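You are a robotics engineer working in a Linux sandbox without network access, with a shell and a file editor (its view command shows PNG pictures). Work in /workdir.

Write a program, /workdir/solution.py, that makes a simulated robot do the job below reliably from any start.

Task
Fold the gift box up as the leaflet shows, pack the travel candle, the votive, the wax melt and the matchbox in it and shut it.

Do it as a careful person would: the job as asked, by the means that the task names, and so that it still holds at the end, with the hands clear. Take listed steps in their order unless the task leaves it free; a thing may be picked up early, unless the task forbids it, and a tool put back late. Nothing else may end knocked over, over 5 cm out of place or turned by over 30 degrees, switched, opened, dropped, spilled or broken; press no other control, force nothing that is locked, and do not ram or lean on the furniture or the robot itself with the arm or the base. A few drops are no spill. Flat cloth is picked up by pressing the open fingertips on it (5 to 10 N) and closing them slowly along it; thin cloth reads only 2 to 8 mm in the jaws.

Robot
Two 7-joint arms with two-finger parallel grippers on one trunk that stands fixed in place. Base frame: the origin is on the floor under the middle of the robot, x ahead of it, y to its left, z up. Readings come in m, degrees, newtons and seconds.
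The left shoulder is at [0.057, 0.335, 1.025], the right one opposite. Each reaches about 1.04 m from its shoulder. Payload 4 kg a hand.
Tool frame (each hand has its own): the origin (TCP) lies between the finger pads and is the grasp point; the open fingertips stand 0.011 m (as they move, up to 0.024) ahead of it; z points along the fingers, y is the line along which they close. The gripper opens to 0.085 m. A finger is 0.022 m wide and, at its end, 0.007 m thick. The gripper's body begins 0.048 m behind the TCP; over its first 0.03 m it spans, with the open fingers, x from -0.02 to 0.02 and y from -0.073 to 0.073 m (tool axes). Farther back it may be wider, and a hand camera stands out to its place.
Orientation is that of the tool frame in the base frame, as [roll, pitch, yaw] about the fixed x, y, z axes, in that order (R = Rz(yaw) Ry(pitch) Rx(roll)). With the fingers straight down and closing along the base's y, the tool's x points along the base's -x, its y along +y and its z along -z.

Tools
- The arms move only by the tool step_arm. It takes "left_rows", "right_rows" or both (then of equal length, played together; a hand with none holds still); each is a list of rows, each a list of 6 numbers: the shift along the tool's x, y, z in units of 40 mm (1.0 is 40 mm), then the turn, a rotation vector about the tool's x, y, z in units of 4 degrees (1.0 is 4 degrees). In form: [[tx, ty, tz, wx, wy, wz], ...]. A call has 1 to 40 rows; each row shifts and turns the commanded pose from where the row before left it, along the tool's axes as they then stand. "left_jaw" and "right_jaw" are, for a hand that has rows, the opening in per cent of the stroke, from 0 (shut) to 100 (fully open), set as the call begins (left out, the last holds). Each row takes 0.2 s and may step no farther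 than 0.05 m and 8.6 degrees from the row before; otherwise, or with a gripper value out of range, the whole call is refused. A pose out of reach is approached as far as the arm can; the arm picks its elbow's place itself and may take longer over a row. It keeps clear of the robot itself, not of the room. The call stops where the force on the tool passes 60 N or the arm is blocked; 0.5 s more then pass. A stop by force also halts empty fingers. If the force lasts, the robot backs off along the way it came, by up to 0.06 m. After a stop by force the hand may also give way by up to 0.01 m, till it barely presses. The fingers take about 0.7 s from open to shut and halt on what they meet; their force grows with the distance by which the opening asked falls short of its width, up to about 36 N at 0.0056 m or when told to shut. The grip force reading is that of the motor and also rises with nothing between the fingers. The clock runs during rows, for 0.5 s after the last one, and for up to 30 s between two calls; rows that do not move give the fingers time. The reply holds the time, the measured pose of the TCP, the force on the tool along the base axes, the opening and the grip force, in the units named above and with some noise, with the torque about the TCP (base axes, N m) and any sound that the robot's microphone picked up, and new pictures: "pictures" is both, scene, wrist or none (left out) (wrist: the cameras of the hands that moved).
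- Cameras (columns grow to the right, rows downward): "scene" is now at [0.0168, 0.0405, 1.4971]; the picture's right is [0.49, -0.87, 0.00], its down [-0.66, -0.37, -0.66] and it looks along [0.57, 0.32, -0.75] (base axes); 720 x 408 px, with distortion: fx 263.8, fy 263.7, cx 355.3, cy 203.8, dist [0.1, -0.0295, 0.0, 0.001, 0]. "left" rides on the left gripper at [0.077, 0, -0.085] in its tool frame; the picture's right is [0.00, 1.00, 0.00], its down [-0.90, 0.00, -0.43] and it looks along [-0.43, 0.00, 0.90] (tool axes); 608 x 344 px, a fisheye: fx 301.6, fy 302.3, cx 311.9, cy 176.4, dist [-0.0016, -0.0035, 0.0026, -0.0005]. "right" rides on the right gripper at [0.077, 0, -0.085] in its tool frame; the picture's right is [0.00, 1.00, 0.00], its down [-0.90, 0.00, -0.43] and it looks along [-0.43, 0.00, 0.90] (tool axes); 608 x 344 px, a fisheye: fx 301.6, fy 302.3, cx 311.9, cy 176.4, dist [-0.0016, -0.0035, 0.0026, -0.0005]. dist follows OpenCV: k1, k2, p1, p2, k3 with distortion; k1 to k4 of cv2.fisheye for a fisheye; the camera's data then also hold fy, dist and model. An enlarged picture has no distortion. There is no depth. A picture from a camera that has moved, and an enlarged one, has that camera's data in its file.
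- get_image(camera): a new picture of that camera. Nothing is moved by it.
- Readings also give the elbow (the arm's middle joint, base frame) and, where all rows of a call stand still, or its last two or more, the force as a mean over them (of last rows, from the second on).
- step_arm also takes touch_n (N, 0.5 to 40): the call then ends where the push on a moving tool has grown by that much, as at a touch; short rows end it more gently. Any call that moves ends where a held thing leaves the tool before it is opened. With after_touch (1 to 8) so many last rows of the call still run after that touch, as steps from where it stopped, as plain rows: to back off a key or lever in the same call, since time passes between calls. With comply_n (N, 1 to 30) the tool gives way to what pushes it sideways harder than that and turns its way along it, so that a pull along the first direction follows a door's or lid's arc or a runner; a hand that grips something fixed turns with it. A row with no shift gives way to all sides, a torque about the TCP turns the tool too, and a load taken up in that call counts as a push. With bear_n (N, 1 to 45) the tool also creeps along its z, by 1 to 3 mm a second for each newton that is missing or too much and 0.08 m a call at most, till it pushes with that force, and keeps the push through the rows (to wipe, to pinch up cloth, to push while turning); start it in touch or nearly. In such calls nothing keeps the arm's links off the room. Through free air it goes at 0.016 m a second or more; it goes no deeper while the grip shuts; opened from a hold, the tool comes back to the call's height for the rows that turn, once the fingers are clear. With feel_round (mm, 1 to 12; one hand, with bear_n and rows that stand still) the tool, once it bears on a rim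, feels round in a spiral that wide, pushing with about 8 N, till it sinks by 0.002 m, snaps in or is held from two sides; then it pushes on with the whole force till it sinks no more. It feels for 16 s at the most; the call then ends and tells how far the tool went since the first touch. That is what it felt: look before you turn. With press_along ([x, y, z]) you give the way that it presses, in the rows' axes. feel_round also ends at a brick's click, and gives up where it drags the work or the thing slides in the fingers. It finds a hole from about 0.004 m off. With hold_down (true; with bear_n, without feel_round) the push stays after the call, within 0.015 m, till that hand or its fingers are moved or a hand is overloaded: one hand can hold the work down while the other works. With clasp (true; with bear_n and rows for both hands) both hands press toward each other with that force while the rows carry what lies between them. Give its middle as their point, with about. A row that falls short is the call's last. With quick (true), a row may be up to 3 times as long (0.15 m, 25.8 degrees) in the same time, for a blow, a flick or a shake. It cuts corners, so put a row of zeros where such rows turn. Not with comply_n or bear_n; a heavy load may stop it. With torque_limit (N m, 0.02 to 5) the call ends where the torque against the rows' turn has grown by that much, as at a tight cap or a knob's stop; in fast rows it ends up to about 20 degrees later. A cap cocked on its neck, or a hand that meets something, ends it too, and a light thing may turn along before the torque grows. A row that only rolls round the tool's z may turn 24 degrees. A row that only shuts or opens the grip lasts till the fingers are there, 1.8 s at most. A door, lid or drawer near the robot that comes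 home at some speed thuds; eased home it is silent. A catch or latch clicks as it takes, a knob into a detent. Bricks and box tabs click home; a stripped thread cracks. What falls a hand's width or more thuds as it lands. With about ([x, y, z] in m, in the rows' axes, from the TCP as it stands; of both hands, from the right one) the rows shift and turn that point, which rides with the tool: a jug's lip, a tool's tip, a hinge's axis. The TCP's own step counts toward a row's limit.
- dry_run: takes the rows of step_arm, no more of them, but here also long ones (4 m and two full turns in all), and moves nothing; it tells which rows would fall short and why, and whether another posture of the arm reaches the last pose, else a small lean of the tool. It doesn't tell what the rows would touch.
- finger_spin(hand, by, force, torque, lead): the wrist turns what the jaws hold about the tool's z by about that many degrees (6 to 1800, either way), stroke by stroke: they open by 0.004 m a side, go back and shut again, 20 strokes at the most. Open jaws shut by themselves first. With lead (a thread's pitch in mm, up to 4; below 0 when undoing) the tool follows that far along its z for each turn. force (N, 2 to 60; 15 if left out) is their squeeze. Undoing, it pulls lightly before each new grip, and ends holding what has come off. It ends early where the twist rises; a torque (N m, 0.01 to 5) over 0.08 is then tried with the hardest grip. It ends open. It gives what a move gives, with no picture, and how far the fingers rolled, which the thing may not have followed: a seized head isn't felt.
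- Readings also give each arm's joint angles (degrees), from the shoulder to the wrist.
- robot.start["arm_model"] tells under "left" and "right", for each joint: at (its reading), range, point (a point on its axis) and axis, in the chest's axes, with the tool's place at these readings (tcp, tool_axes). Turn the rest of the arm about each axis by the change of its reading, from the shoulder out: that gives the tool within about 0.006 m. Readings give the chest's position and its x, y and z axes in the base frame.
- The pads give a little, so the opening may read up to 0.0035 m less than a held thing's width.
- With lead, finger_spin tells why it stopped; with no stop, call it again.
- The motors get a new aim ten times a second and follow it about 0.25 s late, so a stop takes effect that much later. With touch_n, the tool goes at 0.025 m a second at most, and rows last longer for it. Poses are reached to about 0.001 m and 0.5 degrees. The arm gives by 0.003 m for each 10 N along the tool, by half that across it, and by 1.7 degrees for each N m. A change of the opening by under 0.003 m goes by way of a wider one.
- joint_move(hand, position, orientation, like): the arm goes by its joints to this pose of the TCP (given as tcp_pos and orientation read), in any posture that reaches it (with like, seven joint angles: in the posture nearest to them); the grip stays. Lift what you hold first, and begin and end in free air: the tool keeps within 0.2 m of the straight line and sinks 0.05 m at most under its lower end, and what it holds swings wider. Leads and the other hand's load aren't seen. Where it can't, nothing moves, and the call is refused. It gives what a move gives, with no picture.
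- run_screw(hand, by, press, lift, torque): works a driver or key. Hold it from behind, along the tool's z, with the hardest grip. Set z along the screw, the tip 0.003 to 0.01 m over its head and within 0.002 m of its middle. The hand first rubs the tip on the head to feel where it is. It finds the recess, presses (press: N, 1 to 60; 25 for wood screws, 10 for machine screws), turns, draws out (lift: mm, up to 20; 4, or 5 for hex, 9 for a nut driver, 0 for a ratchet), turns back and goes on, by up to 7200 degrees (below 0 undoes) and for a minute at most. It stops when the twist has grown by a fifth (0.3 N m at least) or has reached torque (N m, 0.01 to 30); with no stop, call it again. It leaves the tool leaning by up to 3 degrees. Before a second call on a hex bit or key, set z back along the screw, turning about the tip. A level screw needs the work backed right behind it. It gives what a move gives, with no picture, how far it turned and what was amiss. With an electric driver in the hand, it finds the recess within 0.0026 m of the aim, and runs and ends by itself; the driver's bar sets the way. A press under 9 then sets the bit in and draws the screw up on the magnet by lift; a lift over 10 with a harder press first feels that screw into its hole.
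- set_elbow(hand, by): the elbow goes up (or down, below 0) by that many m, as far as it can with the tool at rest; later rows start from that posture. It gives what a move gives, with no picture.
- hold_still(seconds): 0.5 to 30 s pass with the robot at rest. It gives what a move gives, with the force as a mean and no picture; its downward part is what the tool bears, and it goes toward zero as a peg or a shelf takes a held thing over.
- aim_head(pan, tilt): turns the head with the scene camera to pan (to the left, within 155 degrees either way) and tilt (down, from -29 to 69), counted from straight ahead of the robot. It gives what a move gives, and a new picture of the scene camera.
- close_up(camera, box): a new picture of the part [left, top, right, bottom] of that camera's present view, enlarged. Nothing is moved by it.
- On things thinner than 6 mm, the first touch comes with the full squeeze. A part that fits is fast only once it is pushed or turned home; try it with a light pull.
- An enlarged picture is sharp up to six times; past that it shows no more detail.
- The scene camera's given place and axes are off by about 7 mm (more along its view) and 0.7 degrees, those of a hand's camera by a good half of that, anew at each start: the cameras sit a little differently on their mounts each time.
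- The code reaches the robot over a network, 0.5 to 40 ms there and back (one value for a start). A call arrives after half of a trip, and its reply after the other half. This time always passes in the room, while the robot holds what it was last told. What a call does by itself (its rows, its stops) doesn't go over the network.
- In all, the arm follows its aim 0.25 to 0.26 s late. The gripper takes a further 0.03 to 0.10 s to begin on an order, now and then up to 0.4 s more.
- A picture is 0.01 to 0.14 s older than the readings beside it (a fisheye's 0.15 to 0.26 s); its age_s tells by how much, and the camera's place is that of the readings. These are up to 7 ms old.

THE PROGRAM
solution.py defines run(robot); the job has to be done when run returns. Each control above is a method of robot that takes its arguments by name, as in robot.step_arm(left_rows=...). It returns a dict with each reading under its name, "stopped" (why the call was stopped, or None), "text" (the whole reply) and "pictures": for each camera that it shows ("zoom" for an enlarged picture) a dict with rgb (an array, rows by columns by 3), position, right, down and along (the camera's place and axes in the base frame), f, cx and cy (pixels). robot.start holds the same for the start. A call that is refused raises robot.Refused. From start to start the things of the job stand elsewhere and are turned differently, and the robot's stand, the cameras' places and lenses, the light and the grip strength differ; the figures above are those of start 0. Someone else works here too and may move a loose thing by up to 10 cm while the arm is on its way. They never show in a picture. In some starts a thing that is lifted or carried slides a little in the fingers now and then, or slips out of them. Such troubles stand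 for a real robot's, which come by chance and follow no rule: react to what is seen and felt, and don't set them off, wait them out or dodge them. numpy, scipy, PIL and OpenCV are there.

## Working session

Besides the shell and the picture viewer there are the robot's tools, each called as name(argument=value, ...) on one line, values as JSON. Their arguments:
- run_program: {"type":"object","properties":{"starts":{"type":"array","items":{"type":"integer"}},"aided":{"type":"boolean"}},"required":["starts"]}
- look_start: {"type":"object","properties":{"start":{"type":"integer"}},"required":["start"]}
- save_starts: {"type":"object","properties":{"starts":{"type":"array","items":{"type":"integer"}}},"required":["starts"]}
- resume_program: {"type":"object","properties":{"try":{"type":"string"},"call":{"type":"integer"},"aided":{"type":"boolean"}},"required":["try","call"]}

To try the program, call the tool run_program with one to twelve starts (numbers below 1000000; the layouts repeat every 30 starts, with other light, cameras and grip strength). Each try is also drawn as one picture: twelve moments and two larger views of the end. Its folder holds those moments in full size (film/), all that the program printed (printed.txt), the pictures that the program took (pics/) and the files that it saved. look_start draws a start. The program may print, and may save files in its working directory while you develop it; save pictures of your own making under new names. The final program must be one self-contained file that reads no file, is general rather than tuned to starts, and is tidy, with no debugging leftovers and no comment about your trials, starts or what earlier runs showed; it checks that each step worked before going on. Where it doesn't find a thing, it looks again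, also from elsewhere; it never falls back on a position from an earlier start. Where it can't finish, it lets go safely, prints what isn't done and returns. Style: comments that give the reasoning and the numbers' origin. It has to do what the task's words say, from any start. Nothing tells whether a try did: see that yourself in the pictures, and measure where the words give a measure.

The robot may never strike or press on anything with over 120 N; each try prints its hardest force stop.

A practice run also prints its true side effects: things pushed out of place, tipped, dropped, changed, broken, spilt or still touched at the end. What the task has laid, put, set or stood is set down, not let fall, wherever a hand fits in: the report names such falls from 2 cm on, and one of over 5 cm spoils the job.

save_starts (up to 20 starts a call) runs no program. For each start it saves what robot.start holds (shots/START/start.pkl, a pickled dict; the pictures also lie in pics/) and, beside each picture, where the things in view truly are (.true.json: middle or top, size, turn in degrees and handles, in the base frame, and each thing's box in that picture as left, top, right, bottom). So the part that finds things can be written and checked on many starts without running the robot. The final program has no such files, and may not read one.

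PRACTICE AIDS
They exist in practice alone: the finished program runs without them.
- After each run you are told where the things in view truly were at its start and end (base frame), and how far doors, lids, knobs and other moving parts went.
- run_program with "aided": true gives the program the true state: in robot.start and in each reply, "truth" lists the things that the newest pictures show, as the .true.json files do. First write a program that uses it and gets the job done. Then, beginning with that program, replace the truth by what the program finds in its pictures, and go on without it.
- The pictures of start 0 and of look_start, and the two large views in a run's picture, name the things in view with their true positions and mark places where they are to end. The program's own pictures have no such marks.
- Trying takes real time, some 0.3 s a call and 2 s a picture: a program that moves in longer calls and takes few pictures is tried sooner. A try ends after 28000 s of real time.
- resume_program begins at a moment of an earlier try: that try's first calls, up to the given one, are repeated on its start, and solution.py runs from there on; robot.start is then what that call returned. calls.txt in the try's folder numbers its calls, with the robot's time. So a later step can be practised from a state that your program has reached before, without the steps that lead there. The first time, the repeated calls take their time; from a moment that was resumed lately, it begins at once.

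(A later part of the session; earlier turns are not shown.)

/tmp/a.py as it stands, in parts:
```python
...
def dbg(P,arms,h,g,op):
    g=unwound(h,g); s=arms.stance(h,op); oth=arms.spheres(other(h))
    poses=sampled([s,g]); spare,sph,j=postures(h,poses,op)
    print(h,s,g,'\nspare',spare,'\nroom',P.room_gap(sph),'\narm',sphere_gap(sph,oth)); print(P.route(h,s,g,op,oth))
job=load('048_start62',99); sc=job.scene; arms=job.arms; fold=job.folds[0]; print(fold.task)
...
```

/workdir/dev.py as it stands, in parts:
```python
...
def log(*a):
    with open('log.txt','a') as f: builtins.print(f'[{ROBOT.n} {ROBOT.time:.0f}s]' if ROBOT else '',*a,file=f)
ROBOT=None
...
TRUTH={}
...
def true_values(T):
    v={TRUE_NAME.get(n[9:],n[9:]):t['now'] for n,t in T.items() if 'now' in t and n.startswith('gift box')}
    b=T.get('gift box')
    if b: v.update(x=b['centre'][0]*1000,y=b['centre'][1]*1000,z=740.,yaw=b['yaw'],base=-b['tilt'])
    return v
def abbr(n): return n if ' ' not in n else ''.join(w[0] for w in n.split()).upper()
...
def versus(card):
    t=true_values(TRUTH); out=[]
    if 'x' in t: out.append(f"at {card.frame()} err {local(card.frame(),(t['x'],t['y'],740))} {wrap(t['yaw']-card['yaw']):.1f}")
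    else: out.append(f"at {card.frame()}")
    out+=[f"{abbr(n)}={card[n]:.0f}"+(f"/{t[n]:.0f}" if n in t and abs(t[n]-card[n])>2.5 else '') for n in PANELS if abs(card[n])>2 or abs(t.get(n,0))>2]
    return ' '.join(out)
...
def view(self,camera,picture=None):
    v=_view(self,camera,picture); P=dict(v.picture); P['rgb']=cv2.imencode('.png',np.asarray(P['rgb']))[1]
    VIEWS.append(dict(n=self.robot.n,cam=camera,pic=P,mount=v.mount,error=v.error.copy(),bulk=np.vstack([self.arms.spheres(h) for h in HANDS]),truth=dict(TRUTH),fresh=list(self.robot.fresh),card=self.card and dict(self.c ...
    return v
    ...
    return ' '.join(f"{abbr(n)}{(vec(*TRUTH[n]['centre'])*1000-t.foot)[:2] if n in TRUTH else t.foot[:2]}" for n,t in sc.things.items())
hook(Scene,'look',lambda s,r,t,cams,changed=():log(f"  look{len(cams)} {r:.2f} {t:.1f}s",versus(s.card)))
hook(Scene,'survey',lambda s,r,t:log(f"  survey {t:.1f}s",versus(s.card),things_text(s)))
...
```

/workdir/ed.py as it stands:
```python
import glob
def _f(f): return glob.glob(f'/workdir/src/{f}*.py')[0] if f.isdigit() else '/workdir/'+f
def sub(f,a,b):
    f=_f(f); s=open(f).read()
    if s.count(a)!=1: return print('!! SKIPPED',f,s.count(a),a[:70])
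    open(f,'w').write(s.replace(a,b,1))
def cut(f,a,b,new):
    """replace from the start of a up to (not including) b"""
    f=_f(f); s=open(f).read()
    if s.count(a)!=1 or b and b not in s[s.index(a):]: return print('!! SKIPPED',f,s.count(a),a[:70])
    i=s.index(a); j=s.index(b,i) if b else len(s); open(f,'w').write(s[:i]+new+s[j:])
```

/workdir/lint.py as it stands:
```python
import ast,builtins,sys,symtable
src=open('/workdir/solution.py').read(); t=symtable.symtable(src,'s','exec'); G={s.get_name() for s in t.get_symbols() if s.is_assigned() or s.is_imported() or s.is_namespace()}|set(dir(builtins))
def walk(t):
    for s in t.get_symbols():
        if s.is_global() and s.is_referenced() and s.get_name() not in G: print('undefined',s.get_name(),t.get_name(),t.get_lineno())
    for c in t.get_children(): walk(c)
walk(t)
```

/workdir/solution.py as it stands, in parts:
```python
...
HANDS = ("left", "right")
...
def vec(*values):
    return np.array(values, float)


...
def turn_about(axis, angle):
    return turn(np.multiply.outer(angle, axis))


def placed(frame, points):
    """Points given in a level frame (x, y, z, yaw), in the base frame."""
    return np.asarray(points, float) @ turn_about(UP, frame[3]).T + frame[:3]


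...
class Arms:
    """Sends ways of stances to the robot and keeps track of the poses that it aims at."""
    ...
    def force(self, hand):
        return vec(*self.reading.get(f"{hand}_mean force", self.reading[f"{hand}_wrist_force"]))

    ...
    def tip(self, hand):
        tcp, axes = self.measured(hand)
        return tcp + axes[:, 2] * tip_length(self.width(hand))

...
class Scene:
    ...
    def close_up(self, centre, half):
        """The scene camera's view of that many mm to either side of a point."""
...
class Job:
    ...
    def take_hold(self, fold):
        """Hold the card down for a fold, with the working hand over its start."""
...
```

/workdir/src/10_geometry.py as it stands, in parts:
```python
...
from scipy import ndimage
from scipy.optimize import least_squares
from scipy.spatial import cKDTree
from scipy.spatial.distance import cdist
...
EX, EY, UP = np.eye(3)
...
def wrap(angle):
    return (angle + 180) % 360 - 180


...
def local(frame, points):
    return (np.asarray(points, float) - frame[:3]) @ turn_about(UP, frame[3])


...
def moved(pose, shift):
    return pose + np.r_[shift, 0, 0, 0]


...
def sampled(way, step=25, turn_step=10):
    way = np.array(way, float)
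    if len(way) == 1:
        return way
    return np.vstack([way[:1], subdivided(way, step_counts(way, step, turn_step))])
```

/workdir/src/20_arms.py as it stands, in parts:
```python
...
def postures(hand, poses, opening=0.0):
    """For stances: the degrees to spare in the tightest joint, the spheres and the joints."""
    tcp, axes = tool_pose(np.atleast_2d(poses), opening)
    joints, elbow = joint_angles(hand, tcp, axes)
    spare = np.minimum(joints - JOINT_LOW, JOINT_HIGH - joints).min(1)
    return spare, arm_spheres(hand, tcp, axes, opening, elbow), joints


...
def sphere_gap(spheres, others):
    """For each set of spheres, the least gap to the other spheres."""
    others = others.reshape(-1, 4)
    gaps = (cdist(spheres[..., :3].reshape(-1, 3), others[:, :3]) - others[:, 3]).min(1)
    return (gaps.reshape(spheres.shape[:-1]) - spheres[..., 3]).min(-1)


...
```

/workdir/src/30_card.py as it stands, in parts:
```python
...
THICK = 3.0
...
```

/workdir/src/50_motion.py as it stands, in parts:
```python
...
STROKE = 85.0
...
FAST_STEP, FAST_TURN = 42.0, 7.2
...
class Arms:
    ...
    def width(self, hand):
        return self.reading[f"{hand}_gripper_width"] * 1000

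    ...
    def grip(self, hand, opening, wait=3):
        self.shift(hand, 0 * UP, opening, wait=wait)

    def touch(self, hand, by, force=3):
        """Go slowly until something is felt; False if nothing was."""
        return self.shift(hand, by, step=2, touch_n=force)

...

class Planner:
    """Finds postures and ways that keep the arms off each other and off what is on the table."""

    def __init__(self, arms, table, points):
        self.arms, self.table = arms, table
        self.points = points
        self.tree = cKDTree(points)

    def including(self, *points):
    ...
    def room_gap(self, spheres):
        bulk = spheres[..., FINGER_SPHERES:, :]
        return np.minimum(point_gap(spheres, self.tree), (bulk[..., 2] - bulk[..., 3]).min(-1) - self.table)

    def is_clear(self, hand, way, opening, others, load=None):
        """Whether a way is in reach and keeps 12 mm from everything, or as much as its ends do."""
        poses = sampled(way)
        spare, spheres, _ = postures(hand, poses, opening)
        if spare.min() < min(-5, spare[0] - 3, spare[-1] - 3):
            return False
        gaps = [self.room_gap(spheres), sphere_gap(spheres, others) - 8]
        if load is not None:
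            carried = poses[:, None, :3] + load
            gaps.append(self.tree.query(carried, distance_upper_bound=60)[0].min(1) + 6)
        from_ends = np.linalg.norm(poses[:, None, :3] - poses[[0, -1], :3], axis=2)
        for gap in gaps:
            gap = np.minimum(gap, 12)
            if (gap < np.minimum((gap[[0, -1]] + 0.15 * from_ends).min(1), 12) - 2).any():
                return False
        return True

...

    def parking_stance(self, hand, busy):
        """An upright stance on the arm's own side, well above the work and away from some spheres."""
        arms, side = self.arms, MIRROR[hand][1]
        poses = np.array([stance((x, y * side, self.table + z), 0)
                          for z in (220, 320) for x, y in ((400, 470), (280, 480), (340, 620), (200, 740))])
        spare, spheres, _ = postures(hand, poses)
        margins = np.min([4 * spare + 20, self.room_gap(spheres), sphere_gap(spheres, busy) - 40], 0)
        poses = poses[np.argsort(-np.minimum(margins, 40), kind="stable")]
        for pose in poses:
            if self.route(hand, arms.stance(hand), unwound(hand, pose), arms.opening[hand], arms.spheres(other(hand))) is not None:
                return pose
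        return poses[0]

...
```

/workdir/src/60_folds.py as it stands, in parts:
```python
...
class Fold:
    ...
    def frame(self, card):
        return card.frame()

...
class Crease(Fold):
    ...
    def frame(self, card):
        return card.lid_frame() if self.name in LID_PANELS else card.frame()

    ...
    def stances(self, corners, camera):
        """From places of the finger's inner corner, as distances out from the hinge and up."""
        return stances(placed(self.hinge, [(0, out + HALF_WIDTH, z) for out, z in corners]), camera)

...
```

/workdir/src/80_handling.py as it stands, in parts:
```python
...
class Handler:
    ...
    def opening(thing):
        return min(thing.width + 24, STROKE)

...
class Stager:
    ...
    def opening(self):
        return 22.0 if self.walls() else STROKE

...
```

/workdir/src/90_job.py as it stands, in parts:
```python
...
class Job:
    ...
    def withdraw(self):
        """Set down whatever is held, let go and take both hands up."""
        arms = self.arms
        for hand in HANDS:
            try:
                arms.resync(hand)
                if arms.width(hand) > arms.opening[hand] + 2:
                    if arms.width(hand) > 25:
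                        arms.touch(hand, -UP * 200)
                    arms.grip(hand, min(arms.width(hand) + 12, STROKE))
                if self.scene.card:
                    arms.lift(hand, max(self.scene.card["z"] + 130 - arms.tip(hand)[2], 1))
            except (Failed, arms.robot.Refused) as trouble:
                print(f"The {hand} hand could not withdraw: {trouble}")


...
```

```bash
cd /workdir && cat > /tmp/e.py <<'E'
exec(open('/workdir/ed.py').read())
cut('50','    def is_clear(self, hand, way','    def parking_stance','''    def clearance_test(self, hand, ends, opening, others, load):
        """A test for stances: are they in reach and 10 mm from everything, or near an end of the way that isn't?"""
        def margins(poses):
            spare, spheres, _ = postures(hand, poses, opening)
            gaps = [spare + 16, self.room_gap(spheres), sphere_gap(spheres, others) - 8]
            if load is not None:
                gaps.append(self.tree.query(poses[:, None, :3] + load, distance_upper_bound=60)[0].min(1) + 6)
            return np.array(gaps)

        def test(poses):
            needed = (at_ends[:, None] + 0.15 * cdist(poses[:, :3], ends[:, :3])).min(2)
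            return (margins(poses) >= np.minimum(needed, 12) - 2).all(0)

        at_ends = margins(ends)
        return test

    def route(self, hand, start, goal, opening, others, load=None):
        """A clear way: straight, over a height, or through seeded random stances. None if there is none."""
        ends = np.array([start, goal])
        test = self.clearance_test(hand, ends, opening, others, load)
        random = np.random.default_rng(0)
        # A load stays low if it can, so that it can't fall far.
        for height in (110, 200, 340) if load is None else (0, 110, 200):
            above = np.maximum(ends, [-np.inf] * 2 + [self.table + height] + [-np.inf] * 3)
            for way in (ends, np.array([start, *above, goal])):
                if test(sampled(way)).all():
                    return way
            if load is not None or height > 300:
                poses = start + random.uniform(-0.3, 1.3, (500, 6)).clip(0, 1) * (goal - start)
                poses += random.normal(0, 1, (500, 6)) * random.uniform(0, 1, (500, 1)) * (130, 130, 0, 25, 25, 40) * (1, 1, 1, *[load is None] * 3)
                poses[:, 2] = random.uniform(ends[:, 2].min(), above[:, 2].max(), 500)
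                way = way_through(np.vstack([ends, above, poses[test(poses)][:200]]), lambda leg: test(sampled(leg)).all())
                if way is not None:
                    return way
        return None

''')
sub('50','''class Planner:''','''def way_through(poses, is_clear):
    """A way from the first stance to the second by any of the others. Legs are tested only when needed."""
    rows = np.maximum(cdist(poses[:, :3], poses[:, :3]) / FAST_STEP, cdist(poses[:, 3:], poses[:, 3:]) / FAST_TURN)
    cost = rows ** 2 + 0.1  # short legs between clear stances are the likeliest to be clear
    passed = set()
    for _ in range(150):
        before, path = dijkstra(cost, indices=1, return_predecessors=True)[1], [0]
        while path[-1] > 1 or len(path) == 1:
            path.append(before[path[-1]])
        if path[-1] != 1:
            return None
        for leg in set(zip(path, path[1:])) - passed:
            if is_clear(poses[list(leg)]):
                passed.add(leg)
            else:
                cost[leg] = cost[leg[::-1]] = np.inf
        if passed.issuperset(zip(path, path[1:])):
            way = [0]
            while way[-1] != 1:
                way.append(next(i for i in path[::-1] if (way[-1], i) in passed or is_clear(poses[[way[-1], i]])))
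            return poses[way]
    return None


class Planner:''')
sub('10','from scipy.optimize import least_squares\n','from scipy.sparse.csgraph import dijkstra\n')
sub('90','''                if arms.width(hand) > arms.opening[hand] + 2:
                    if arms.width(hand) > 25:
                        arms.touch(hand, -UP * 200)
                    arms.grip(hand, min(arms.width(hand) + 12, STROKE))
''','''                if arms.width(hand) > max(arms.opening[hand] + 2, 25):
                    arms.touch(hand, -UP * 200)
                if arms.width(hand) > THICK / 2:
                    arms.grip(hand, min(arms.width(hand) + 12, STROKE))
''')
E
python3 /tmp/e.py; grep -n least_squares src/*; sed -i 's/print(P.route(h,s,g,op,oth))/t=time.time(); print(P.route(h,s,g,op,oth),time.time()-t)/; s/    print(h,s,g,.*oth)); t=/    t=/' /tmp/a.py; python3 /tmp/a.py
```

```text
turn in the right ears
16.0 right -90 [516.2 110.7 749.1  31.1  18.1 390.1]
left [200.1 743.8 951.4  -0.3   0.3  -0. ] [-57.0, 21.8, 20.7, 94.5, -8.8, 65.5, 80.1]
right [435.1  61.6 873.3  -0.2  -0.2 -59.8] [53.6, 38.7, 13.2, 79.6, -9.3, 62.5, -98.8]
[[ 200.1  743.8  948.5   -0.3    0.3   -0. ]
 [ 353.1  628.8 1055.1    7.3   18.    19.5]
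 [ 465.9  313.3  998.    21.4   22.3   22.8]
 [ 516.2  110.7  809.7   31.1   18.1   30.1]] 0.09756326675415039
[[435.1  61.6 873.4  -0.2  -0.2 -59.8]
 [396.7  41.4 809.7   0.    0.  120.1]] 0.0039255619049072266
ends 95.37358941677036
048_start60 worker right [  2.  -57.8  18.3] [-0.2 -0.5  0.5] presser [ 4.4 36.6 51.4]
16.0 [-45.8 -60.   45.4]
[[ 527.7   54.9  791.   -22.6   28.4   -0.2]
 [ 516.6  121.4 1050.   -30.     9.4  -92.4]
 [ 421.2   -1.   829.1  -23.8  -11.4 -135.9]
 [ 532.   -53.9  806.9  -36.5  -20.8 -150.3]] 0.09389352798461914
048_start61 worker left [ -1.5 -52.9  20. ] [  -0.6    0.7 -180.2] presser [ 6.9 30.4 50.1]
16.0 [ 45.8 -60.   45.4]
[[ 479.6   20.6  789.9   12.8  -25.1 -105.1]
 [ 505.8  -68.8  946.7  -29.8   -6.4  100.2]
 [ 414.7   25.   825.   -50.1  -27.1  193.7]
 [ 418.3   97.6  807.1  -40.5  -11.   195.2]] 0.14006423950195312
```

```bash
cd /workdir && cat > /tmp/e.py <<'E'
exec(open('/workdir/ed.py').read())
sub('50','''            above = np.maximum(ends, [-np.inf] * 2 + [self.table + height] + [-np.inf] * 3)
''','''            above = np.array([moved(pose, UP * max(self.table + height - pose[2], 0)) for pose in ends])
''')
sub('50','''                poses = start + random.uniform(-0.3, 1.3, (500, 6)).clip(0, 1) * (goal - start)
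                poses += random.normal(0, 1, (500, 6)) * random.uniform(0, 1, (500, 1)) * (130, 130, 0, 25, 25, 40) * (1, 1, 1, *[load is None] * 3)
''','''                scatter = (130, 130, 0, 25, 25, 40) if load is None else (130, 130, 0, 0, 0, 20)
                poses = start + random.uniform(-0.3, 1.3, (500, 6)).clip(0, 1) * (goal - start)
                poses += random.normal(0, scatter, (500, 6)) * random.uniform(0, 1, (500, 1))
''')
E
python3 /tmp/e.py
cat > L <<'E'
#!/bin/bash
# usage: L start [first step] [v] -> lines of the newest log of that start
d=$(ls -d /workdir/runs/*_start$1 | tail -1); echo $d
( if [ -n "$2" ] && grep -q "STEP $2 " $d/log.txt; then sed -n "/STEP $2 /,\$p" $d/log.txt; elif [ -n "$2" ] && [ "$2" != 0 ]; then tail -n 8 $d/log.txt; else cat $d/log.txt; fi ) | ( if [ "$3" = v ]; then cat; else grep -v "look1\|elbow\|preview"; fi ) | sed 's/array(//g;s/)//g;s/  */ /g;s/\[ /[/g;s/ \]/]/g;s/\.\([] ,]\)/\1/g' | cut -c1-330; tail -n 3 $d/printed.txt
E
python3 - <<'E'
exec(open('/workdir/ed.py').read())
sub('dev.py','''log(f"  look{len(cams)} {r:.2f} {t:.1f}s",versus(s.card))''','''log(f"  look{len(cams)}{' preview' if len(cams)==3 and not changed and r>.7 else ''} {r:.2f}",versus(s.card))''')
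sub('dev.py','''out.append(f"at {card.frame()} err {local(card.frame(),(t['x'],t['y'],740))} {wrap(t['yaw']-card['yaw']):.1f}")''','''out.append(f"at {card.frame()[[0,1,3]].round()} err {local(card.frame(),(t['x'],t['y'],740))[:2]} {wrap(t['yaw']-card['yaw']):.1f}")''')
E
./B until=15 && python3 lint.py
```

```text
(no output)
```

run_program(starts=[60,61,62,66], aided=true)

```text
start 60: the program ran to its end; ended at 426 s after 234 calls; force stops 0; side effects: none; picture: runs/049_start60/film.png
truly, at the start (base frame, m): gift box middle [0.604, 0.075, 0.741], turned -58.0 degrees; travel candle middle [0.481, 0.241, 0.753], turned 29.0 degrees; gift box inside top [0.606, 0.075, 0.743], turned -58.0 degrees; votive middle [0.729, -0.093, 0.754], turned 173.0 degrees; wax melt middle [0.65, 0.29, 0.749], turned 33.0 degrees; matchbox middle [0.821, 0.021, 0.748], turned 115.0 degrees; gift box right front ear middle [0.582, -0.044, 0.741], turned to 0.0 degrees (shut 90.0, open 0.0); gift box inner wall middle [0.5, 0.009, 0.741], turned to 0.0 degrees (shut 90.0, open 0.0); gift box wall top middle [0.517, 0.02, 0.741], turned to 0.0 degrees (shut 90.0, open 0.0); gift box front wall middle [0.535, 0.031, 0.741], turned to -0.0 degrees (shut 90.0, open 0.0); gift box left back ear middle [0.626, 0.193, 0.741], turned to 0.0 degrees (shut 90.0, open 0.0); gift box right side middle [0.651, -0.001, 0.741], turned to 0.0 degrees (shut 90.0, open 0.0); gift box left side middle [0.557, 0.15, 0.741], turned to 0.0 degrees (shut 90.0, open 0.0); leaflet middle [0.802, 0.427, 0.873], turned -47.0 degrees; gift box left lid wing middle [0.698, 0.227, 0.741], turned to 0.0 degrees (shut 90.0, open 0.0); gift box left front ear middle [0.488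, 0.106, 0.741], turned to 0.0 degrees (shut 90.0, open 0.0)
truly, at the end (base frame, m): gift box middle [0.553, 0.007, 0.742], turned 30.0 degrees; travel candle middle [0.499, 0.321, 0.753], turned 30.0 degrees; gift box inside top [0.553, 0.009, 0.743], turned 30.0 degrees; votive middle [0.729, -0.093, 0.754], turned 173.0 degrees; wax melt middle [0.65, 0.29, 0.749], turned 33.0 degrees; matchbox middle [0.821, 0.021, 0.748], turned 115.0 degrees; gift box inner wall middle [0.588, -0.053, 0.782], turned to 70.3 degrees (shut 90.0, open 0.0); gift box left front ear middle [0.538, -0.075, 0.763], turned to 82.7 degrees (shut 90.0, open 0.0); gift box wall top middle [0.597, -0.067, 0.773], turned to 37.2 degrees (shut 90.0, open 0.0); gift box left side middle [0.488, -0.031, 0.759], turned to 77.2 degrees (shut 90.0, open 0.0); gift box front wall middle [0.591, -0.058, 0.755], turned to 51.8 degrees (shut 90.0, open 0.0); gift box right front ear middle [0.633, -0.021, 0.763], turned to 80.0 degrees (shut 90.0, open 0.0); gift box right side middle [0.619, 0.045, 0.759], turned to 77.0 degrees (shut 90.0, open 0.0); gift box left back ear middle [0.473, 0.034, 0.763], turned to 82.1 degrees (shut 90.0, open 0.0); gift box right back ear middle [0.569, 0.092, 0.763], turned to 77.3 degrees (shut 90.0, open 0.0); gift box back wall middle [0.512, 0.078, 0.742], turned to -0.0 degrees (shut 90.0, open 0.0)
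truly, parts that move: gift box right front ear turns from 90 (shut) to 0 (open) degrees: 0 at the start, -21 to 157.2 on the way, 80 at the end; gift box inner wall turns from 90 (shut) to 0 (open) degrees: 0 at the start, 0 to 121.2 on the way, 70.3 at the end; gift box wall top turns from 90 (shut) to 0 (open) degrees: 0 at the start, 0 to 72.5 on the way, 37.2 at the end; gift box front wall turns from 90 (shut) to 0 (open) degrees: -0 at the start, -0 to 90.7 on the way, 51.8 at the end; gift box left back ear turns from 90 (shut) to 0 (open) degrees: 0 at the start, -28.4 to 162.7 on the way, 82.1 at the end; gift box right side turns from 90 (shut) to 0 (open) degrees: 0 at the start, 0 to 144 on the way, 77 at the end; gift box left side turns from 90 (shut) to 0 (open) degrees: 0 at the start, 0 to 147 on the way, 77.2 at the end; gift box left lid wing turns from 90 (shut) to 0 (open) degrees: 0 at the start, 0 to 0 on the way, 0 at the end

start 61: the program ran to its end; ended at 459 s after 253 calls; force stops 0; side effects: none; picture: runs/049_start61/film.png
truly, at the start (base frame, m): gift box middle [0.456, -0.012, 0.741], turned -96.0 degrees; travel candle middle [0.413, 0.299, 0.753], turned 32.0 degrees; gift box inside top [0.457, -0.013, 0.743], turned -96.0 degrees; votive middle [0.376, -0.165, 0.754], turned -50.0 degrees; wax melt middle [0.503, 0.171, 0.749], turned 31.0 degrees; matchbox middle [0.425, -0.25, 0.748], turned -29.0 degrees; gift box right back ear middle [0.526, -0.11, 0.741], turned to 0.0 degrees (shut 90.0, open 0.0); gift box left side middle [0.466, 0.076, 0.741], turned to 0.0 degrees (shut 90.0, open 0.0); gift box right side middle [0.446, -0.101, 0.741], turned to 0.0 degrees (shut 90.0, open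 0.0); gift box left front ear middle [0.384, 0.085, 0.741], turned to 0.0 degrees (shut 90.0, open 0.0); gift box left back ear middle [0.546, 0.067, 0.741], turned to 0.0 degrees (shut 90.0, open 0.0); gift box right lid wing middle [0.606, -0.109, 0.741], turned to 0.0 degrees (shut 90.0, open 0.0); heart note shelf middle [0.528, -0.393, 0.748], turned 0.0 degrees; gift box right front ear middle [0.364, -0.091, 0.741], turned to 0.0 degrees (shut 90.0, open 0.0); gift box back wall middle [0.537, -0.021, 0.741], turned to -0.0 degrees (shut 90.0, open 0.0); gift box left lid wing middle [0.624, 0.049, 0.741], turned to 0.0 degrees (shut 90.0, open 0.0)
truly, at the end (base frame, m): gift box middle [0.481, 0.054, 0.742], turned -169.0 degrees; travel candle middle [0.413, 0.299, 0.753], turned 32.0 degrees; gift box inside top [0.481, 0.053, 0.743], turned -169.0 degrees; votive middle [0.366, -0.176, 0.754], turned -49.0 degrees; wax melt middle [0.517, 0.262, 0.749], turned 39.0 degrees; matchbox middle [0.425, -0.25, 0.748], turned -29.0 degrees; gift box inner wall middle [0.467, 0.124, 0.782], turned to 70.7 degrees (shut 90.0, open 0.0); gift box wall top middle [0.464, 0.139, 0.772], turned to 35.8 degrees (shut 90.0, open 0.0); gift box right front ear middle [0.416, 0.107, 0.762], turned to 81.5 degrees (shut 90.0, open 0.0); gift box front wall middle [0.466, 0.128, 0.755], turned to 50.2 degrees (shut 90.0, open 0.0); gift box right side middle [0.408, 0.04, 0.759], turned to 79.2 degrees (shut 90.0, open 0.0); gift box left front ear middle [0.522, 0.128, 0.763], turned to 80.0 degrees (shut 90.0, open 0.0); gift box left side middle [0.555, 0.069, 0.759], turned to 78.1 degrees (shut 90.0, open 0.0); gift box right back ear middle [0.439, -0.019, 0.762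], turned to 80.5 degrees (shut 90.0, open 0.0); gift box left back ear middle [0.548, 0.002, 0.763], turned to 80.8 degrees (shut 90.0, open 0.0); gift box back wall middle [0.497, -0.026, 0.742], turned to -0.2 degrees (shut 90.0, open 0.0)
truly, parts that move: gift box right back ear turns from 90 (shut) to 0 (open) degrees: 0 at the start, -41.7 to 158.1 on the way, 80.5 at the end; gift box left side turns from 90 (shut) to 0 (open) degrees: 0 at the start, 0 to 148.3 on the way, 78.1 at the end; gift box right side turns from 90 (shut) to 0 (open) degrees: 0 at the start, 0 to 150.5 on the way, 79.2 at the end; gift box left front ear turns from 90 (shut) to 0 (open) degrees: 0 at the start, -33.5 to 158.1 on the way, 80 at the end; gift box left back ear turns from 90 (shut) to 0 (open) degrees: 0 at the start, -33.5 to 158.7 on the way, 80.8 at the end; gift box right lid wing turns from 90 (shut) to 0 (open) degrees: 0 at the start, 0 to 0 on the way, -0 at the end; gift box right front ear turns from 90 (shut) to 0 (open) degrees: 0 at the start, -41.8 to 161.6 on the way, 81.5 at the end; gift box back wall turns from 90 (shut) to 0 (open) degrees: -0 at the start, -0.5 to 1.7 on the way, -0.2 at the end

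start 62: the program ran to its end; ended at 270 s after 146 calls; force stops 0; side effects: none; picture: runs/049_start62/film.png
truly, at the start (base frame, m): gift box middle [0.598, -0.002, 0.741], turned -43.0 degrees; travel candle middle [0.401, 0.251, 0.753], turned -48.0 degrees; gift box inside top [0.599, -0.001, 0.743], turned -43.0 degrees; votive middle [0.68, -0.153, 0.754], turned -150.0 degrees; wax melt middle [0.523, 0.163, 0.749], turned 76.0 degrees; matchbox middle [0.749, -0.27, 0.748], turned -72.0 degrees; gift box inner wall middle [0.514, -0.092, 0.741], turned to 0.0 degrees (shut 90.0, open 0.0); gift box wall top middle [0.528, -0.077, 0.741], turned to 0.0 degrees (shut 90.0, open 0.0); gift box right front ear middle [0.607, -0.123, 0.741], turned to 0.0 degrees (shut 90.0, open 0.0); gift box front wall middle [0.542, -0.062, 0.741], turned to -0.0 degrees (shut 90.0, open 0.0); gift box left front ear middle [0.477, -0.001, 0.741], turned to 0.0 degrees (shut 90.0, open 0.0); gift box right side middle [0.663, -0.063, 0.741], turned to 0.0 degrees (shut 90.0, open 0.0); gift box left back ear middle [0.589, 0.117, 0.741], turned to 0.0 degrees (shut 90.0, open 0.0); gift box left side middle [0.533, 0.059, 0.741], turned to 0.0 degrees (shut 90.0, open 0.0); gift box left lid wing middle [0.65, 0.169, 0.741], turned to 0.0 degrees (shut 90.0, open 0.0); gift box back wall middle [0.654, 0.057, 0.741], turned to -0.0 degrees (shut 90.0, open 0.0)
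truly, at the end (base frame, m): gift box middle [0.494, 0.1, 0.741], turned -150.0 degrees; travel candle middle [0.395, 0.273, 0.753], turned -48.0 degrees; gift box inside top [0.495, 0.098, 0.743], turned -150.0 degrees; votive middle [0.68, -0.153, 0.754], turned -150.0 degrees; wax melt middle [0.618, 0.244, 0.749], turned 76.0 degrees; matchbox middle [0.749, -0.27, 0.748], turned -72.0 degrees; gift box left side middle [0.56, 0.138, 0.759], turned to 76.5 degrees (shut 90.0, open 0.0); gift box right front ear middle [0.411, 0.127, 0.765], turned to 78.2 degrees (shut 90.0, open 0.0); gift box left back ear middle [0.575, 0.072, 0.763], turned to 78.8 degrees (shut 90.0, open 0.0); gift box left front ear middle [0.51, 0.182, 0.763], turned to 82.5 degrees (shut 90.0, open 0.0); gift box right side middle [0.427, 0.061, 0.758], turned to 69.3 degrees (shut 90.0, open 0.0); gift box front wall middle [0.453, 0.171, 0.742], turned to 0.2 degrees (shut 90.0, open 0.0); gift box wall top middle [0.443, 0.189, 0.742], turned to -0.0 degrees (shut 90.0, open 0.0); gift box back wall middle [0.535, 0.029, 0.742], turned to 0.0 degrees (shut 90.0, open 0.0); gift box inner wall middle [0.433, 0.207, 0.742], turned to -0.0 degrees (shut 90.0, open 0.0); gift box right back ear middle [0.466, -0.01, 0.757], turned to -5.9 degrees (shut 90.0, open 0.0)
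truly, parts that move: gift box inner wall turns from 90 (shut) to 0 (open) degrees: 0 at the start, 0 to 0 on the way, -0 at the end; gift box wall top turns from 90 (shut) to 0 (open) degrees: 0 at the start, 0 to 0 on the way, -0 at the end; gift box right front ear turns from 90 (shut) to 0 (open) degrees: 0 at the start, -18.3 to 154.8 on the way, 78.2 at the end; gift box front wall turns from 90 (shut) to 0 (open) degrees: -0 at the start, -0 to 0.2 on the way, 0.2 at the end; gift box left front ear turns from 90 (shut) to 0 (open) degrees: 0 at the start, -26.5 to 157.7 on the way, 82.5 at the end; gift box right side turns from 90 (shut) to 0 (open) degrees: 0 at the start, 0 to 142.9 on the way, 69.3 at the end; gift box left back ear turns from 90 (shut) to 0 (open) degrees: 0 at the start, -26.5 to 157.2 on the way, 78.8 at the end; gift box left side turns from 90 (shut) to 0 (open) degrees: 0 at the start, 0 to 146.1 on the way, 76.5 at the end
The right hand could not withdraw: a pose was out of reach

start 66: the program ran to its end; ended at 514 s after 269 calls; force stops 0; side effects: none; picture: runs/049_start66/film.png
truly, at the start (base frame, m): gift box middle [0.545, 0.231, 0.741], turned 154.0 degrees; travel candle middle [0.359, 0.25, 0.753], turned 127.0 degrees; gift box inside top [0.544, 0.229, 0.743], turned 154.0 degrees; votive middle [0.624, -0.061, 0.754], turned -67.0 degrees; wax melt middle [0.39, 0.173, 0.749], turned 44.0 degrees; matchbox middle [0.815, -0.077, 0.748], turned -156.0 degrees; gift box right front ear middle [0.502, 0.343, 0.741], turned to 0.0 degrees (shut 90.0, open 0.0); gift box wall top middle [0.591, 0.323, 0.741], turned to 0.0 degrees (shut 90.0, open 0.0); gift box inner wall middle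 [0.6, 0.341, 0.741], turned to 0.0 degrees (shut 90.0, open 0.0); gift box front wall middle [0.581, 0.304, 0.741], turned to -0.0 degrees (shut 90.0, open 0.0); gift box right side middle [0.465, 0.27, 0.741], turned to 0.0 degrees (shut 90.0, open 0.0); gift box right back ear middle [0.43, 0.197, 0.741], turned to 0.0 degrees (shut 90.0, open 0.0); gift box left front ear middle [0.661, 0.265, 0.741], turned to 0.0 degrees (shut 90.0, open 0.0); gift box back wall middle [0.509, 0.157, 0.741], turned to -0.0 degrees (shut 90.0, open 0.0); gift box left side middle [0.625, 0.191, 0.741], turned to 0.0 degrees (shut 90.0, open 0.0); leaflet middle [0.816, 0.386, 0.873], turned -50.0 degrees
truly, at the end (base frame, m): gift box middle [0.572, -0.015, 0.742], turned 17.0 degrees; travel candle middle [0.337, 0.275, 0.753], turned 127.0 degrees; gift box inside top [0.571, -0.014, 0.743], turned 17.0 degrees; votive middle [0.667, -0.145, 0.754], turned -65.0 degrees; wax melt middle [0.411, 0.35, 0.749], turned 45.0 degrees; matchbox middle [0.815, -0.077, 0.748], turned -156.0 degrees; gift box inner wall middle [0.591, -0.081, 0.782], turned to 60.0 degrees (shut 90.0, open 0.0); gift box left front ear middle [0.537, -0.093, 0.763], turned to 80.1 degrees (shut 90.0, open 0.0); gift box wall top middle [0.596, -0.097, 0.773], turned to 48.6 degrees (shut 90.0, open 0.0); gift box left side middle [0.499, -0.037, 0.759], turned to 76.5 degrees (shut 90.0, open 0.0); gift box front wall middle [0.593, -0.087, 0.755], turned to 52.0 degrees (shut 90.0, open 0.0); gift box right front ear middle [0.643, -0.062, 0.763], turned to 79.1 degrees (shut 90.0, open 0.0); gift box right side middle [0.644, 0.006, 0.759], turned to 76.6 degrees (shut 90.0, open 0.0); gift box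 left back ear middle [0.5, 0.029, 0.763], turned to 83.2 degrees (shut 90.0, open 0.0); gift box right back ear middle [0.607, 0.063, 0.763], turned to 76.4 degrees (shut 90.0, open 0.0); gift box back wall middle [0.548, 0.063, 0.742], turned to -0.0 degrees (shut 90.0, open 0.0)
truly, parts that move: gift box right front ear turns from 90 (shut) to 0 (open) degrees: 0 at the start, -25.7 to 155.6 on the way, 79.1 at the end; gift box wall top turns from 90 (shut) to 0 (open) degrees: 0 at the start, 0 to 92.7 on the way, 48.6 at the end; gift box inner wall turns from 90 (shut) to 0 (open) degrees: 0 at the start, 0 to 103.6 on the way, 60 at the end; gift box front wall turns from 90 (shut) to 0 (open) degrees: -0 at the start, -0.1 to 91.5 on the way, 52 at the end; gift box right side turns from 90 (shut) to 0 (open) degrees: 0 at the start, 0 to 145.6 on the way, 76.6 at the end; gift box right back ear turns from 90 (shut) to 0 (open) degrees: 0 at the start, -25.6 to 152.9 on the way, 76.4 at the end; gift box left front ear turns from 90 (shut) to 0 (open) degrees: 0 at the start, -17 to 158.7 on the way, 80.1 at the end; gift box back wall turns from 90 (shut) to 0 (open) degrees: -0 at the start, -0.4 to 0.3 on the way, -0 at the end
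```

```bash
cd /workdir; for s in 60 61 62 66; do ./L $s 6; done
```

```text
/workdir/runs/049_start60
[142 269s] STEP 6 fold_next fold the front wall over and lock it
[153 291s] hold 0.9s worker right cam (-90, 0 margin 14 holder [6.1 29.7 7.3] [-22.6 27.9 -0.8] [-2.8 2.9 21.5]
[177 338s] look3 0.85 at [547 22 31] err [-1.6 1.1] 0.2 front=59/52 top=9/37 inner=96/70 LS=75 LFE=81 LBE=81 RS=79 RFE=79 RBE=80/77
[185 348s] hold 1.1s worker right cam (-90, 0 margin 14 holder [-5.9 31.8 8] [-35.5 5.8 -148.8] [-2.5 2.4 21.2]
[194 370s] STOP stopped in row 3 (right hand: the held thing left the tool; the commanded pose is now the measured one
[204 380s] look3 0.97 at [549 18 30] err [-1 1.2] -0.5 front=49/52 top=73/37 inner=32/70 LS=76 LFE=81 LBE=81 RS=79 RFE=79 RBE=78
[212 390s] hold 0.8s worker right cam (-90, 0 margin 14 holder [-5.2 31.5 8.1] [-35.9 5.8 -149.4] [-3 2.3 21.3]
[221 412s] STOP stopped in row 3 (right hand: the held thing left the tool; the commanded pose is now the measured one
[231 422s] look3 0.90 at [555 7 30] err [-1.6 0.4] -0.3 front=54 top=18/37 inner=96/70 LS=76 LFE=81 LBE=81 RS=79 RFE=79 RBE=75
[231 422s] FAILED Failed('it did not stay folded' fold_next:1887 < run:1998
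/workdir/runs/049_start61
[132 228s] STEP 6 fold_next fold the front wall over and lock it
[132 228s] stageplan 2.5s goal [475 50 739.5 195] [14, 16, 16, 16, 16, 16]
[139 241s] pick wax melt left ([448.8, 212 , 739.5], [2.2, 0], [0, 0, -0] 45.9
[144 249s] set_down wax melt [515 260 739.5] high 0.0
[147 254s] look2 0.98 at [452 -10 264] err [1.5 1.3] -0.6 LS=77 LFE=83/80 LBE=77/81 RS=78 RFE=81 RBE=80
[156 266s] look2 0.88 at [479 51 195] err [-0.8 0.9] -0.2 LS=74/78 LFE=83/80 LBE=77/81 RS=82/79 RFE=81 RBE=81
[164 278s] hold 6.9s worker left cam (-90, -180 margin 14 holder [1.5 27.9 6.9] [11.8 -25.3 -105] [-2.1 -2 21.6]
[188 329s] look3 0.23 at [474 44 193] err [-10.2 -9.7] -4.6 base=0/-17 front=72/81 top=-1/42 inner=64/87 LS=73/84 LFE=83/88 LBE=77/81 RS=84 RFE=81/88 RBE=80
[198 350s] hold 3.4s worker left cam (-90, -180 margin 14 holder [-19.3 22.8 7.6] [0.3 -28.2 -109] [-1.9 -1.7 22.1]
[213 389s] STOP stopped in row 1 (left hand: the held thing left the tool; the commanded pose is now the measured one
[219 393s] look3 0.87 at [478 50 192] err [-1 0.7] -0.5 front=47/49 top=47/36 inner=61/71 LS=79 LFE=83/80 LBE=77/81 RS=83/79 RFE=81 RBE=80
[230 413s] hold 3.3s worker left cam (-90, -180 margin 14 holder [-18.8 24.8 7.3] [0.7 -28.1 -109] [-2.5 -1.7 22.1]
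[250 454s] look3 0.88 at [480 55 191] err [-0.6 1.1] -0.5 front=49 top=39/36 inner=89/71 LS=79 LFE=83/80 LBE=78/81 RS=83/79 RFE=81 RBE=80
[250 454s] FAILED Failed('it did not stay folded' fold_next:1887 < run:1998
/workdir/runs/049_start62
[124 232s] look2 0.94 at [593 -8 314] err [-1.6 -0.3] -0.5 LS=77 LFE=81 LBE=80 RS=75 RFE=-6 RBE=-5
[133 246s] look2 0.98 at [496 99 210] err [0.7 -1.3] 0.1 LS=78 LFE=80 LBE=81 RS=74 RFE=-6 RBE=-5
[141 258s] hold 24.0s worker right cam -90 margin 16 holder [-22.6 3.3 8.8] [31.2 18 29.9] [-2.3 2.2 22.5]
[144 265s] right hand out of reach, approached as far as the arm can: row 3 (row 3: the arm would meet the other arm; short by 0.013 m and 0.0 degrees
[144 265s] FAILED Failed('a pose was out of reach' move:739 < go:749 < go:1000 < go:1140 < work:1150 < fold_next:1878 < run:1998
[146 270s] right hand out of reach, approached as far as the arm can: row 5 (row 5: the arm would meet the other arm; short by 0.009 m and 0.0 degrees
The right hand could not withdraw: a pose was out of reach
/workdir/runs/049_start66
[170 319s] STEP 6 fold_next fold the front wall over and lock it
[180 338s] hold 1.2s worker right cam (-90, 0 margin 14 holder [5.4 30.8 7.3] [-23.2 27.9 -0.5] [-2.4 2.3 21.5]
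[204 385s] look3 0.98 at [568 -3 17] err [-1.3 -0.5] 0.2 front=47/52 top=62/49 inner=48/60 LS=72/76 LFE=78 LBE=86/83 RS=79 RFE=79 RBE=77
[216 407s] hold 1.1s worker right cam (-90, 0 margin 13 holder [-1.1 26.7 6.6] [-2.9 27.9 136.7] [-2.7 1.8 21.5]
[226 437s] STOP stopped in row 3 (right hand: the held thing left the tool; the commanded pose is now the measured one
[236 451s] look3 0.96 at [569 -3 17] err [-1.1 -0.9] -0.6 front=53 top=41/49 inner=64/60 LS=71/76 LFE=78 LBE=86/83 RS=78 RFE=79 RBE=76
[246 468s] hold 1.3s worker right cam (-90, 0 margin 13 holder [0.1 27.3 6.5] [-3.1 28.1 136.7] [-2.6 1.6 21.7]
[266 509s] look3 0.96 at [573 -14 17] err [-1 -0.7] 0.1 front=53 top=28/49 inner=104/60 LS=70/76 LFE=78 LBE=86/83 RS=78 RFE=79 RBE=77
[266 509s] FAILED Failed('it did not stay folded' fold_next:1887 < run:1998
```

```bash
cd /workdir && grep -l click runs/*/log.txt; f=$(grep -l click runs/0[23]*/log.txt | head -1); grep -n -A42 "back L" $f | cut -c1-170 | grep -v "^.*STOP\|^[0-9]*-$" | head -60; cat runs/049_start60/calls.txt | sed -n 153,178p | cut -c1-150
```

```text
runs/027_start1/log.txt
6:[11] back L [-19.5  34.1   4.9] [-0.6  1.7 27.9] R [  -0.3 -153.3    3.8] [ 0.1 -0.6  0.6]
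7-[12]  BW=0 FW=0 IW=4 LBE=85 LFE=81 LS=83 RBE=81 RFE=82 RS=85 WT=23 | box [0.7 3.1 1. ] yaw -96.0 tilt 0
8-[13] 45 L [-20.2  31.    4.9] [-1.2  0.3 28.3] R [  -0.5 -100.5   51.3] [ 0.4 -3.3  1.6]
9-[16] spun L [-20.2  31.    4.9] [-1.   0.9 29. ] R [ -0.2 -45.3  40. ] [ 1.2 -0.1  5.6]
10-[17]  BW=0 FW=89 IW=15 LBE=85 LFE=99 LS=84 RBE=81 RFE=95 RS=85 WT=74 | box [0. 0. 1.] yaw -96.0 tilt 0
11-[18] 15 L [-20.2  30.9   4.9] [-0.4  0.8 29.1] R [ -0.7 -50.9  18.3] [0.5 0.6 5. ]
12-[19]  BW=0 FW=90 IW=73 LBE=85 LFE=94 LS=85 RBE=81 RFE=93 RS=86 WT=67 | box [0. 0. 1.] yaw -96.0 tilt 0
13-0.0103 7.7
14-[20] pinch L [-20.2  31.    4.9] [-0.   1.7 28.4] R [ -0.7 -60.2  15.3] [ 0.5 -1.7  8.8]
15-[21]  BW=0 FW=90 IW=108 LBE=85 LFE=90 LS=86 RBE=81 RFE=90 RS=87 WT=69 | box [0. 0. 1.] yaw -96.0 tilt 0
16-   resync left [ -3.6  -5.5 -16.8]
17-[23] presser L [-52.7 -57.7  55.5] [-0.3  0.4  0.1] R [ -0.2 -60.5  12.9] [-0.9 -0.8  5.3]
18-[24]  BW=0 FW=90 IW=109 LBE=85 LFE=90 LS=87 RBE=81 RFE=90 RS=87 WT=71 | box [0. 0. 1.] yaw -96.0 tilt 0
20-[25] touch L [-52.1 -58.2  53.8] [ 0.7 -0.  -0.5] R [  0.7 -60.6  12.8] [0.7 0.2 0.3]
21-_joint angles: [4.6, 71.8, -77.5, 100.4, 73.8, 74.7, 163.3]
22-right_elbow: [0.4577, -0.3086, 1.1616]
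23-left joints allow a turn about the tool's z of: [70.0, -360.0]
24-chest position: [-0.0002, 0.0, 1.0248]
25-chest axes: [[1.0, 0.0, 0.0002], [0.0, 1.0, 0.0], [-0.0002, 0.0, 1.0]]
26-head pan, tilt: [-0.8, 60.6]
27-[26] press L [-52.3 -56.8  40. ] [-2.5 -1.3  9.4] R [  0.3 -60.5  12.5] [0.6 0.5 0.3]
28-[27]  BW=0 FW=90 IW=102 LBE=85 LFE=90 LS=88 RBE=81 RFE=90 RS=88 WT=78 | box [0. 0. 1.] yaw -96.0 tilt 0
29-  SOUND heard: click, click
30-, 71.9, -77.5, 100.3, 73.8, 74.7, 163.3]
31-right_elbow: [0.455, -0.3087, 1.1625]
32-left joints allow a turn about the tool's z of: [70.0, -360.0]
33-chest position: [-0.0003, 0.0, 1.0248]
34-chest axes: [[1.0, 0.0, 0.0003], [0.0, 1.0, 0.0], [-0.0003, 0.0, 1.0]]
35-head pan, tilt: [-0.8, 60.6]
36-heard: click, click
37-[28] press L [-52.3 -56.7  39.5] [-3.2 -2.4 23.6] R [  0.3 -60.5  12.5] [0.9 1.4 0. ]
38-[29]  BW=0 FW=90 IW=98 LBE=85 LFE=90 LS=88 RBE=81 RFE=90 RS=88 WT=82 | box [0. 0. 2.] yaw -96.0 tilt 0
39-t_joint angles: [4.6, 71.8, -77.5, 100.3, 73.8, 74.7, 163.2]
40-right_elbow: [0.455, -0.3087, 1.1625]
41-left joints allow a turn about the tool's z of: [70.0, -360.0]
42-chest position: [-0.0005, 0.0, 1.0248]
43-chest axes: [[1.0, 0.0, 0.0005], [0.0, 1.0, 0.0], [-0.0005, 0.0, 1.0]]
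44-head pan, tilt: [-0.8, 60.6]
45-[30] press L [-52.  -56.3  38.6] [-5.2 -3.7 38.1] R [  0.5 -60.6  12.4] [1.1 2.2 0.1]
46-[31]  BW=0 FW=91 IW=92 LBE=85 LFE=90 LS=89 RBE=81 RFE=90 RS=89 WT=89 | box [1.  0.1 2. ] yaw -96.0 tilt 0
47-[35] free L [-51.1 -59.1  61.7] [0.3 0.  1.1] R [122.6 -60.9  84. ] [ 1.  -0.5  0.4]
48-[36]  BW=0 FW=89 IW=92 LBE=85 LFE=89 LS=89 RBE=81 RFE=89 RS=89 WT=87 | box [0. 0. 1.] yaw -96.0 tilt 0
153 291.1 s get_image
154 292.6 s step_arm
155 294.3 s step_arm
156 296.0 s step_arm
157 297.9 s step_arm
158 301.3 s step_arm
159 303.2 s step_arm
160 307.9 s step_arm
161 311.0 s step_arm
162 313.9 s step_arm
163 315.6 s step_arm
164 316.7 s step_arm
165 322.1 s step_arm
166 324.1 s set_elbow
167 327.4 s step_arm
168 329.4 s step_arm
169 331.3 s step_arm
170 333.2 s step_arm
171 334.2 s step_arm
172 335.7 s step_arm
173 336.9 s step_arm
174 337.6 s step_arm
175 337.6 s get_image
176 337.7 s get_image
177 337.8 s close_up
178 342.4 s step_arm
```

```bash
cd /workdir && cat >> dev.py <<'E'
def tracer(job,names,cams=('zoom',)):
    """log the true state after every move"""
    sc,arms=job.scene,job.arms
    def trace(tag=''):
        seen={}
        for c in cams:
            sc.close_up(placed(sc.card.frame(),(0,30,30)),170) if c=='zoom' else sc.view(c)
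            seen.update(ROBOT.fresh)
        t=true_values(TRUTH); f=true_values(seen); F=vec(t['x'],t['y'],740,t['yaw']); R=turn_about(UP,F[3])
        log(tag,' '.join(f"{h[0].upper()}{local(F,arms.tip(h))}F{(arms.force(h)@R).round()}" for h in HANDS if arms.tip(h)[2]<900),f"w{arms.width('left'):.0f},{arms.width('right'):.0f}",
            ' '.join(f"{abbr(n)}={t[n]:.0f}"+'?'*(n not in f) for n in names if n in t),'box',local(sc.card.frame(),F[:3])[:2],round(wrap(F[3]-sc.card['yaw']),1))
    return trace
def traced(job,cls,names,cams=('zoom',),meth='work'):
    trace=tracer(job,names,cams); w=getattr(cls,meth); m=Arms.move
    def work(self,*a,**k):
        def move(s,*a,**k):
            r=m(s,*a,**k); fr=[f for f in traceback.extract_stack() if f.name not in('move','go','shift','g','bear','touch','grip','lift')][-1]; trace(f'{fr.name}:{fr.lineno}'); return r
        Arms.move=move
        try: return w(self,*a,**k)
        finally: Arms.move=m
    setattr(cls,meth,work)
E
cat > x2.py <<'E'
def EXPERIMENT(job):
    traced(job,Front,['base','front','top','inner','left side','right side','left front ear','right front ear'],('zoom','left'))
    fold=job.folds[0]; w=job.take_hold(fold); fold.work(w)
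E
./B from=049_start60:6 exp=x2.py; python3 lint.py; grep -n "def work" solution.py
```

```text
049_start60 call 142
1095:    def work(self, worker):
1138:    def work(self, worker):
1179:    def work(self, worker):
1233:    def work(self, worker):
1740:    def working_place(self, folds):
2020:    def work(self,*a,**k):
```

resume_program(try="049_start60", call=142, aided=true)

```text
start 60: the program ran to its end; ended at 342 s after 69 calls; force stops 0; side effects: none; picture: runs/050_start60/film.png
truly, at the start (base frame, m): gift box middle [0.604, 0.075, 0.741], turned -58.0 degrees; travel candle middle [0.481, 0.241, 0.753], turned 29.0 degrees; gift box inside top [0.606, 0.075, 0.743], turned -58.0 degrees; votive middle [0.729, -0.093, 0.754], turned 173.0 degrees; wax melt middle [0.65, 0.29, 0.749], turned 33.0 degrees; matchbox middle [0.821, 0.021, 0.748], turned 115.0 degrees; gift box right front ear middle [0.582, -0.044, 0.741], turned to 0.0 degrees (shut 90.0, open 0.0); gift box inner wall middle [0.5, 0.009, 0.741], turned to 0.0 degrees (shut 90.0, open 0.0); gift box wall top middle [0.517, 0.02, 0.741], turned to 0.0 degrees (shut 90.0, open 0.0); gift box front wall middle [0.535, 0.031, 0.741], turned to -0.0 degrees (shut 90.0, open 0.0); gift box left back ear middle [0.626, 0.193, 0.741], turned to 0.0 degrees (shut 90.0, open 0.0); gift box right side middle [0.651, -0.001, 0.741], turned to 0.0 degrees (shut 90.0, open 0.0); gift box left side middle [0.557, 0.15, 0.741], turned to 0.0 degrees (shut 90.0, open 0.0); leaflet middle [0.802, 0.427, 0.873], turned -47.0 degrees; gift box left lid wing middle [0.698, 0.227, 0.741], turned to 0.0 degrees (shut 90.0, open 0.0); gift box left front ear middle [0.488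, 0.106, 0.741], turned to 0.0 degrees (shut 90.0, open 0.0)
truly, at the end (base frame, m): gift box middle [0.544, 0.041, 0.742], turned 21.0 degrees; travel candle middle [0.499, 0.321, 0.753], turned 30.0 degrees; gift box inside top [0.543, 0.043, 0.743], turned 21.0 degrees; votive middle [0.729, -0.093, 0.754], turned 173.0 degrees; wax melt middle [0.65, 0.29, 0.749], turned 33.0 degrees; matchbox middle [0.821, 0.021, 0.748], turned 115.0 degrees; gift box left front ear middle [0.516, -0.038, 0.763], turned to 82.8 degrees (shut 90.0, open 0.0); gift box inner wall middle [0.57, -0.024, 0.783], turned to 70.3 degrees (shut 90.0, open 0.0); gift box wall top middle [0.575, -0.039, 0.773], turned to 32.8 degrees (shut 90.0, open 0.0); gift box front wall middle [0.571, -0.028, 0.755], turned to 52.0 degrees (shut 90.0, open 0.0); gift box right front ear middle [0.618, 0.002, 0.763], turned to 80.0 degrees (shut 90.0, open 0.0); gift box left side middle [0.474, 0.014, 0.759], turned to 77.2 degrees (shut 90.0, open 0.0); gift box right side middle [0.614, 0.069, 0.759], turned to 76.9 degrees (shut 90.0, open 0.0); gift box left back ear middle [0.468, 0.08, 0.763], turned to 81.9 degrees (shut 90.0, open 0.0); gift box right back ear middle [0.572, 0.123, 0.763], turned to 77.4 degrees (shut 90.0, open 0.0); gift box back wall middle [0.514, 0.117, 0.742], turned to 0.0 degrees (shut 90.0, open 0.0)
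truly, parts that move: gift box right front ear turns from 90 (shut) to 0 (open) degrees: 0 at the start, -21 to 157.2 on the way, 80 at the end; gift box inner wall turns from 90 (shut) to 0 (open) degrees: 0 at the start, 0 to 120 on the way, 70.3 at the end; gift box wall top turns from 90 (shut) to 0 (open) degrees: 0 at the start, 0 to 61 on the way, 32.8 at the end; gift box front wall turns from 90 (shut) to 0 (open) degrees: -0 at the start, -0 to 90.7 on the way, 52 at the end; gift box left back ear turns from 90 (shut) to 0 (open) degrees: 0 at the start, -28.4 to 162.7 on the way, 81.9 at the end; gift box right side turns from 90 (shut) to 0 (open) degrees: 0 at the start, 0 to 144 on the way, 76.9 at the end; gift box left side turns from 90 (shut) to 0 (open) degrees: 0 at the start, 0 to 147 on the way, 77.2 at the end; gift box left lid wing turns from 90 (shut) to 0 (open) degrees: 0 at the start, 0 to 0 on the way, 0 at the end
```

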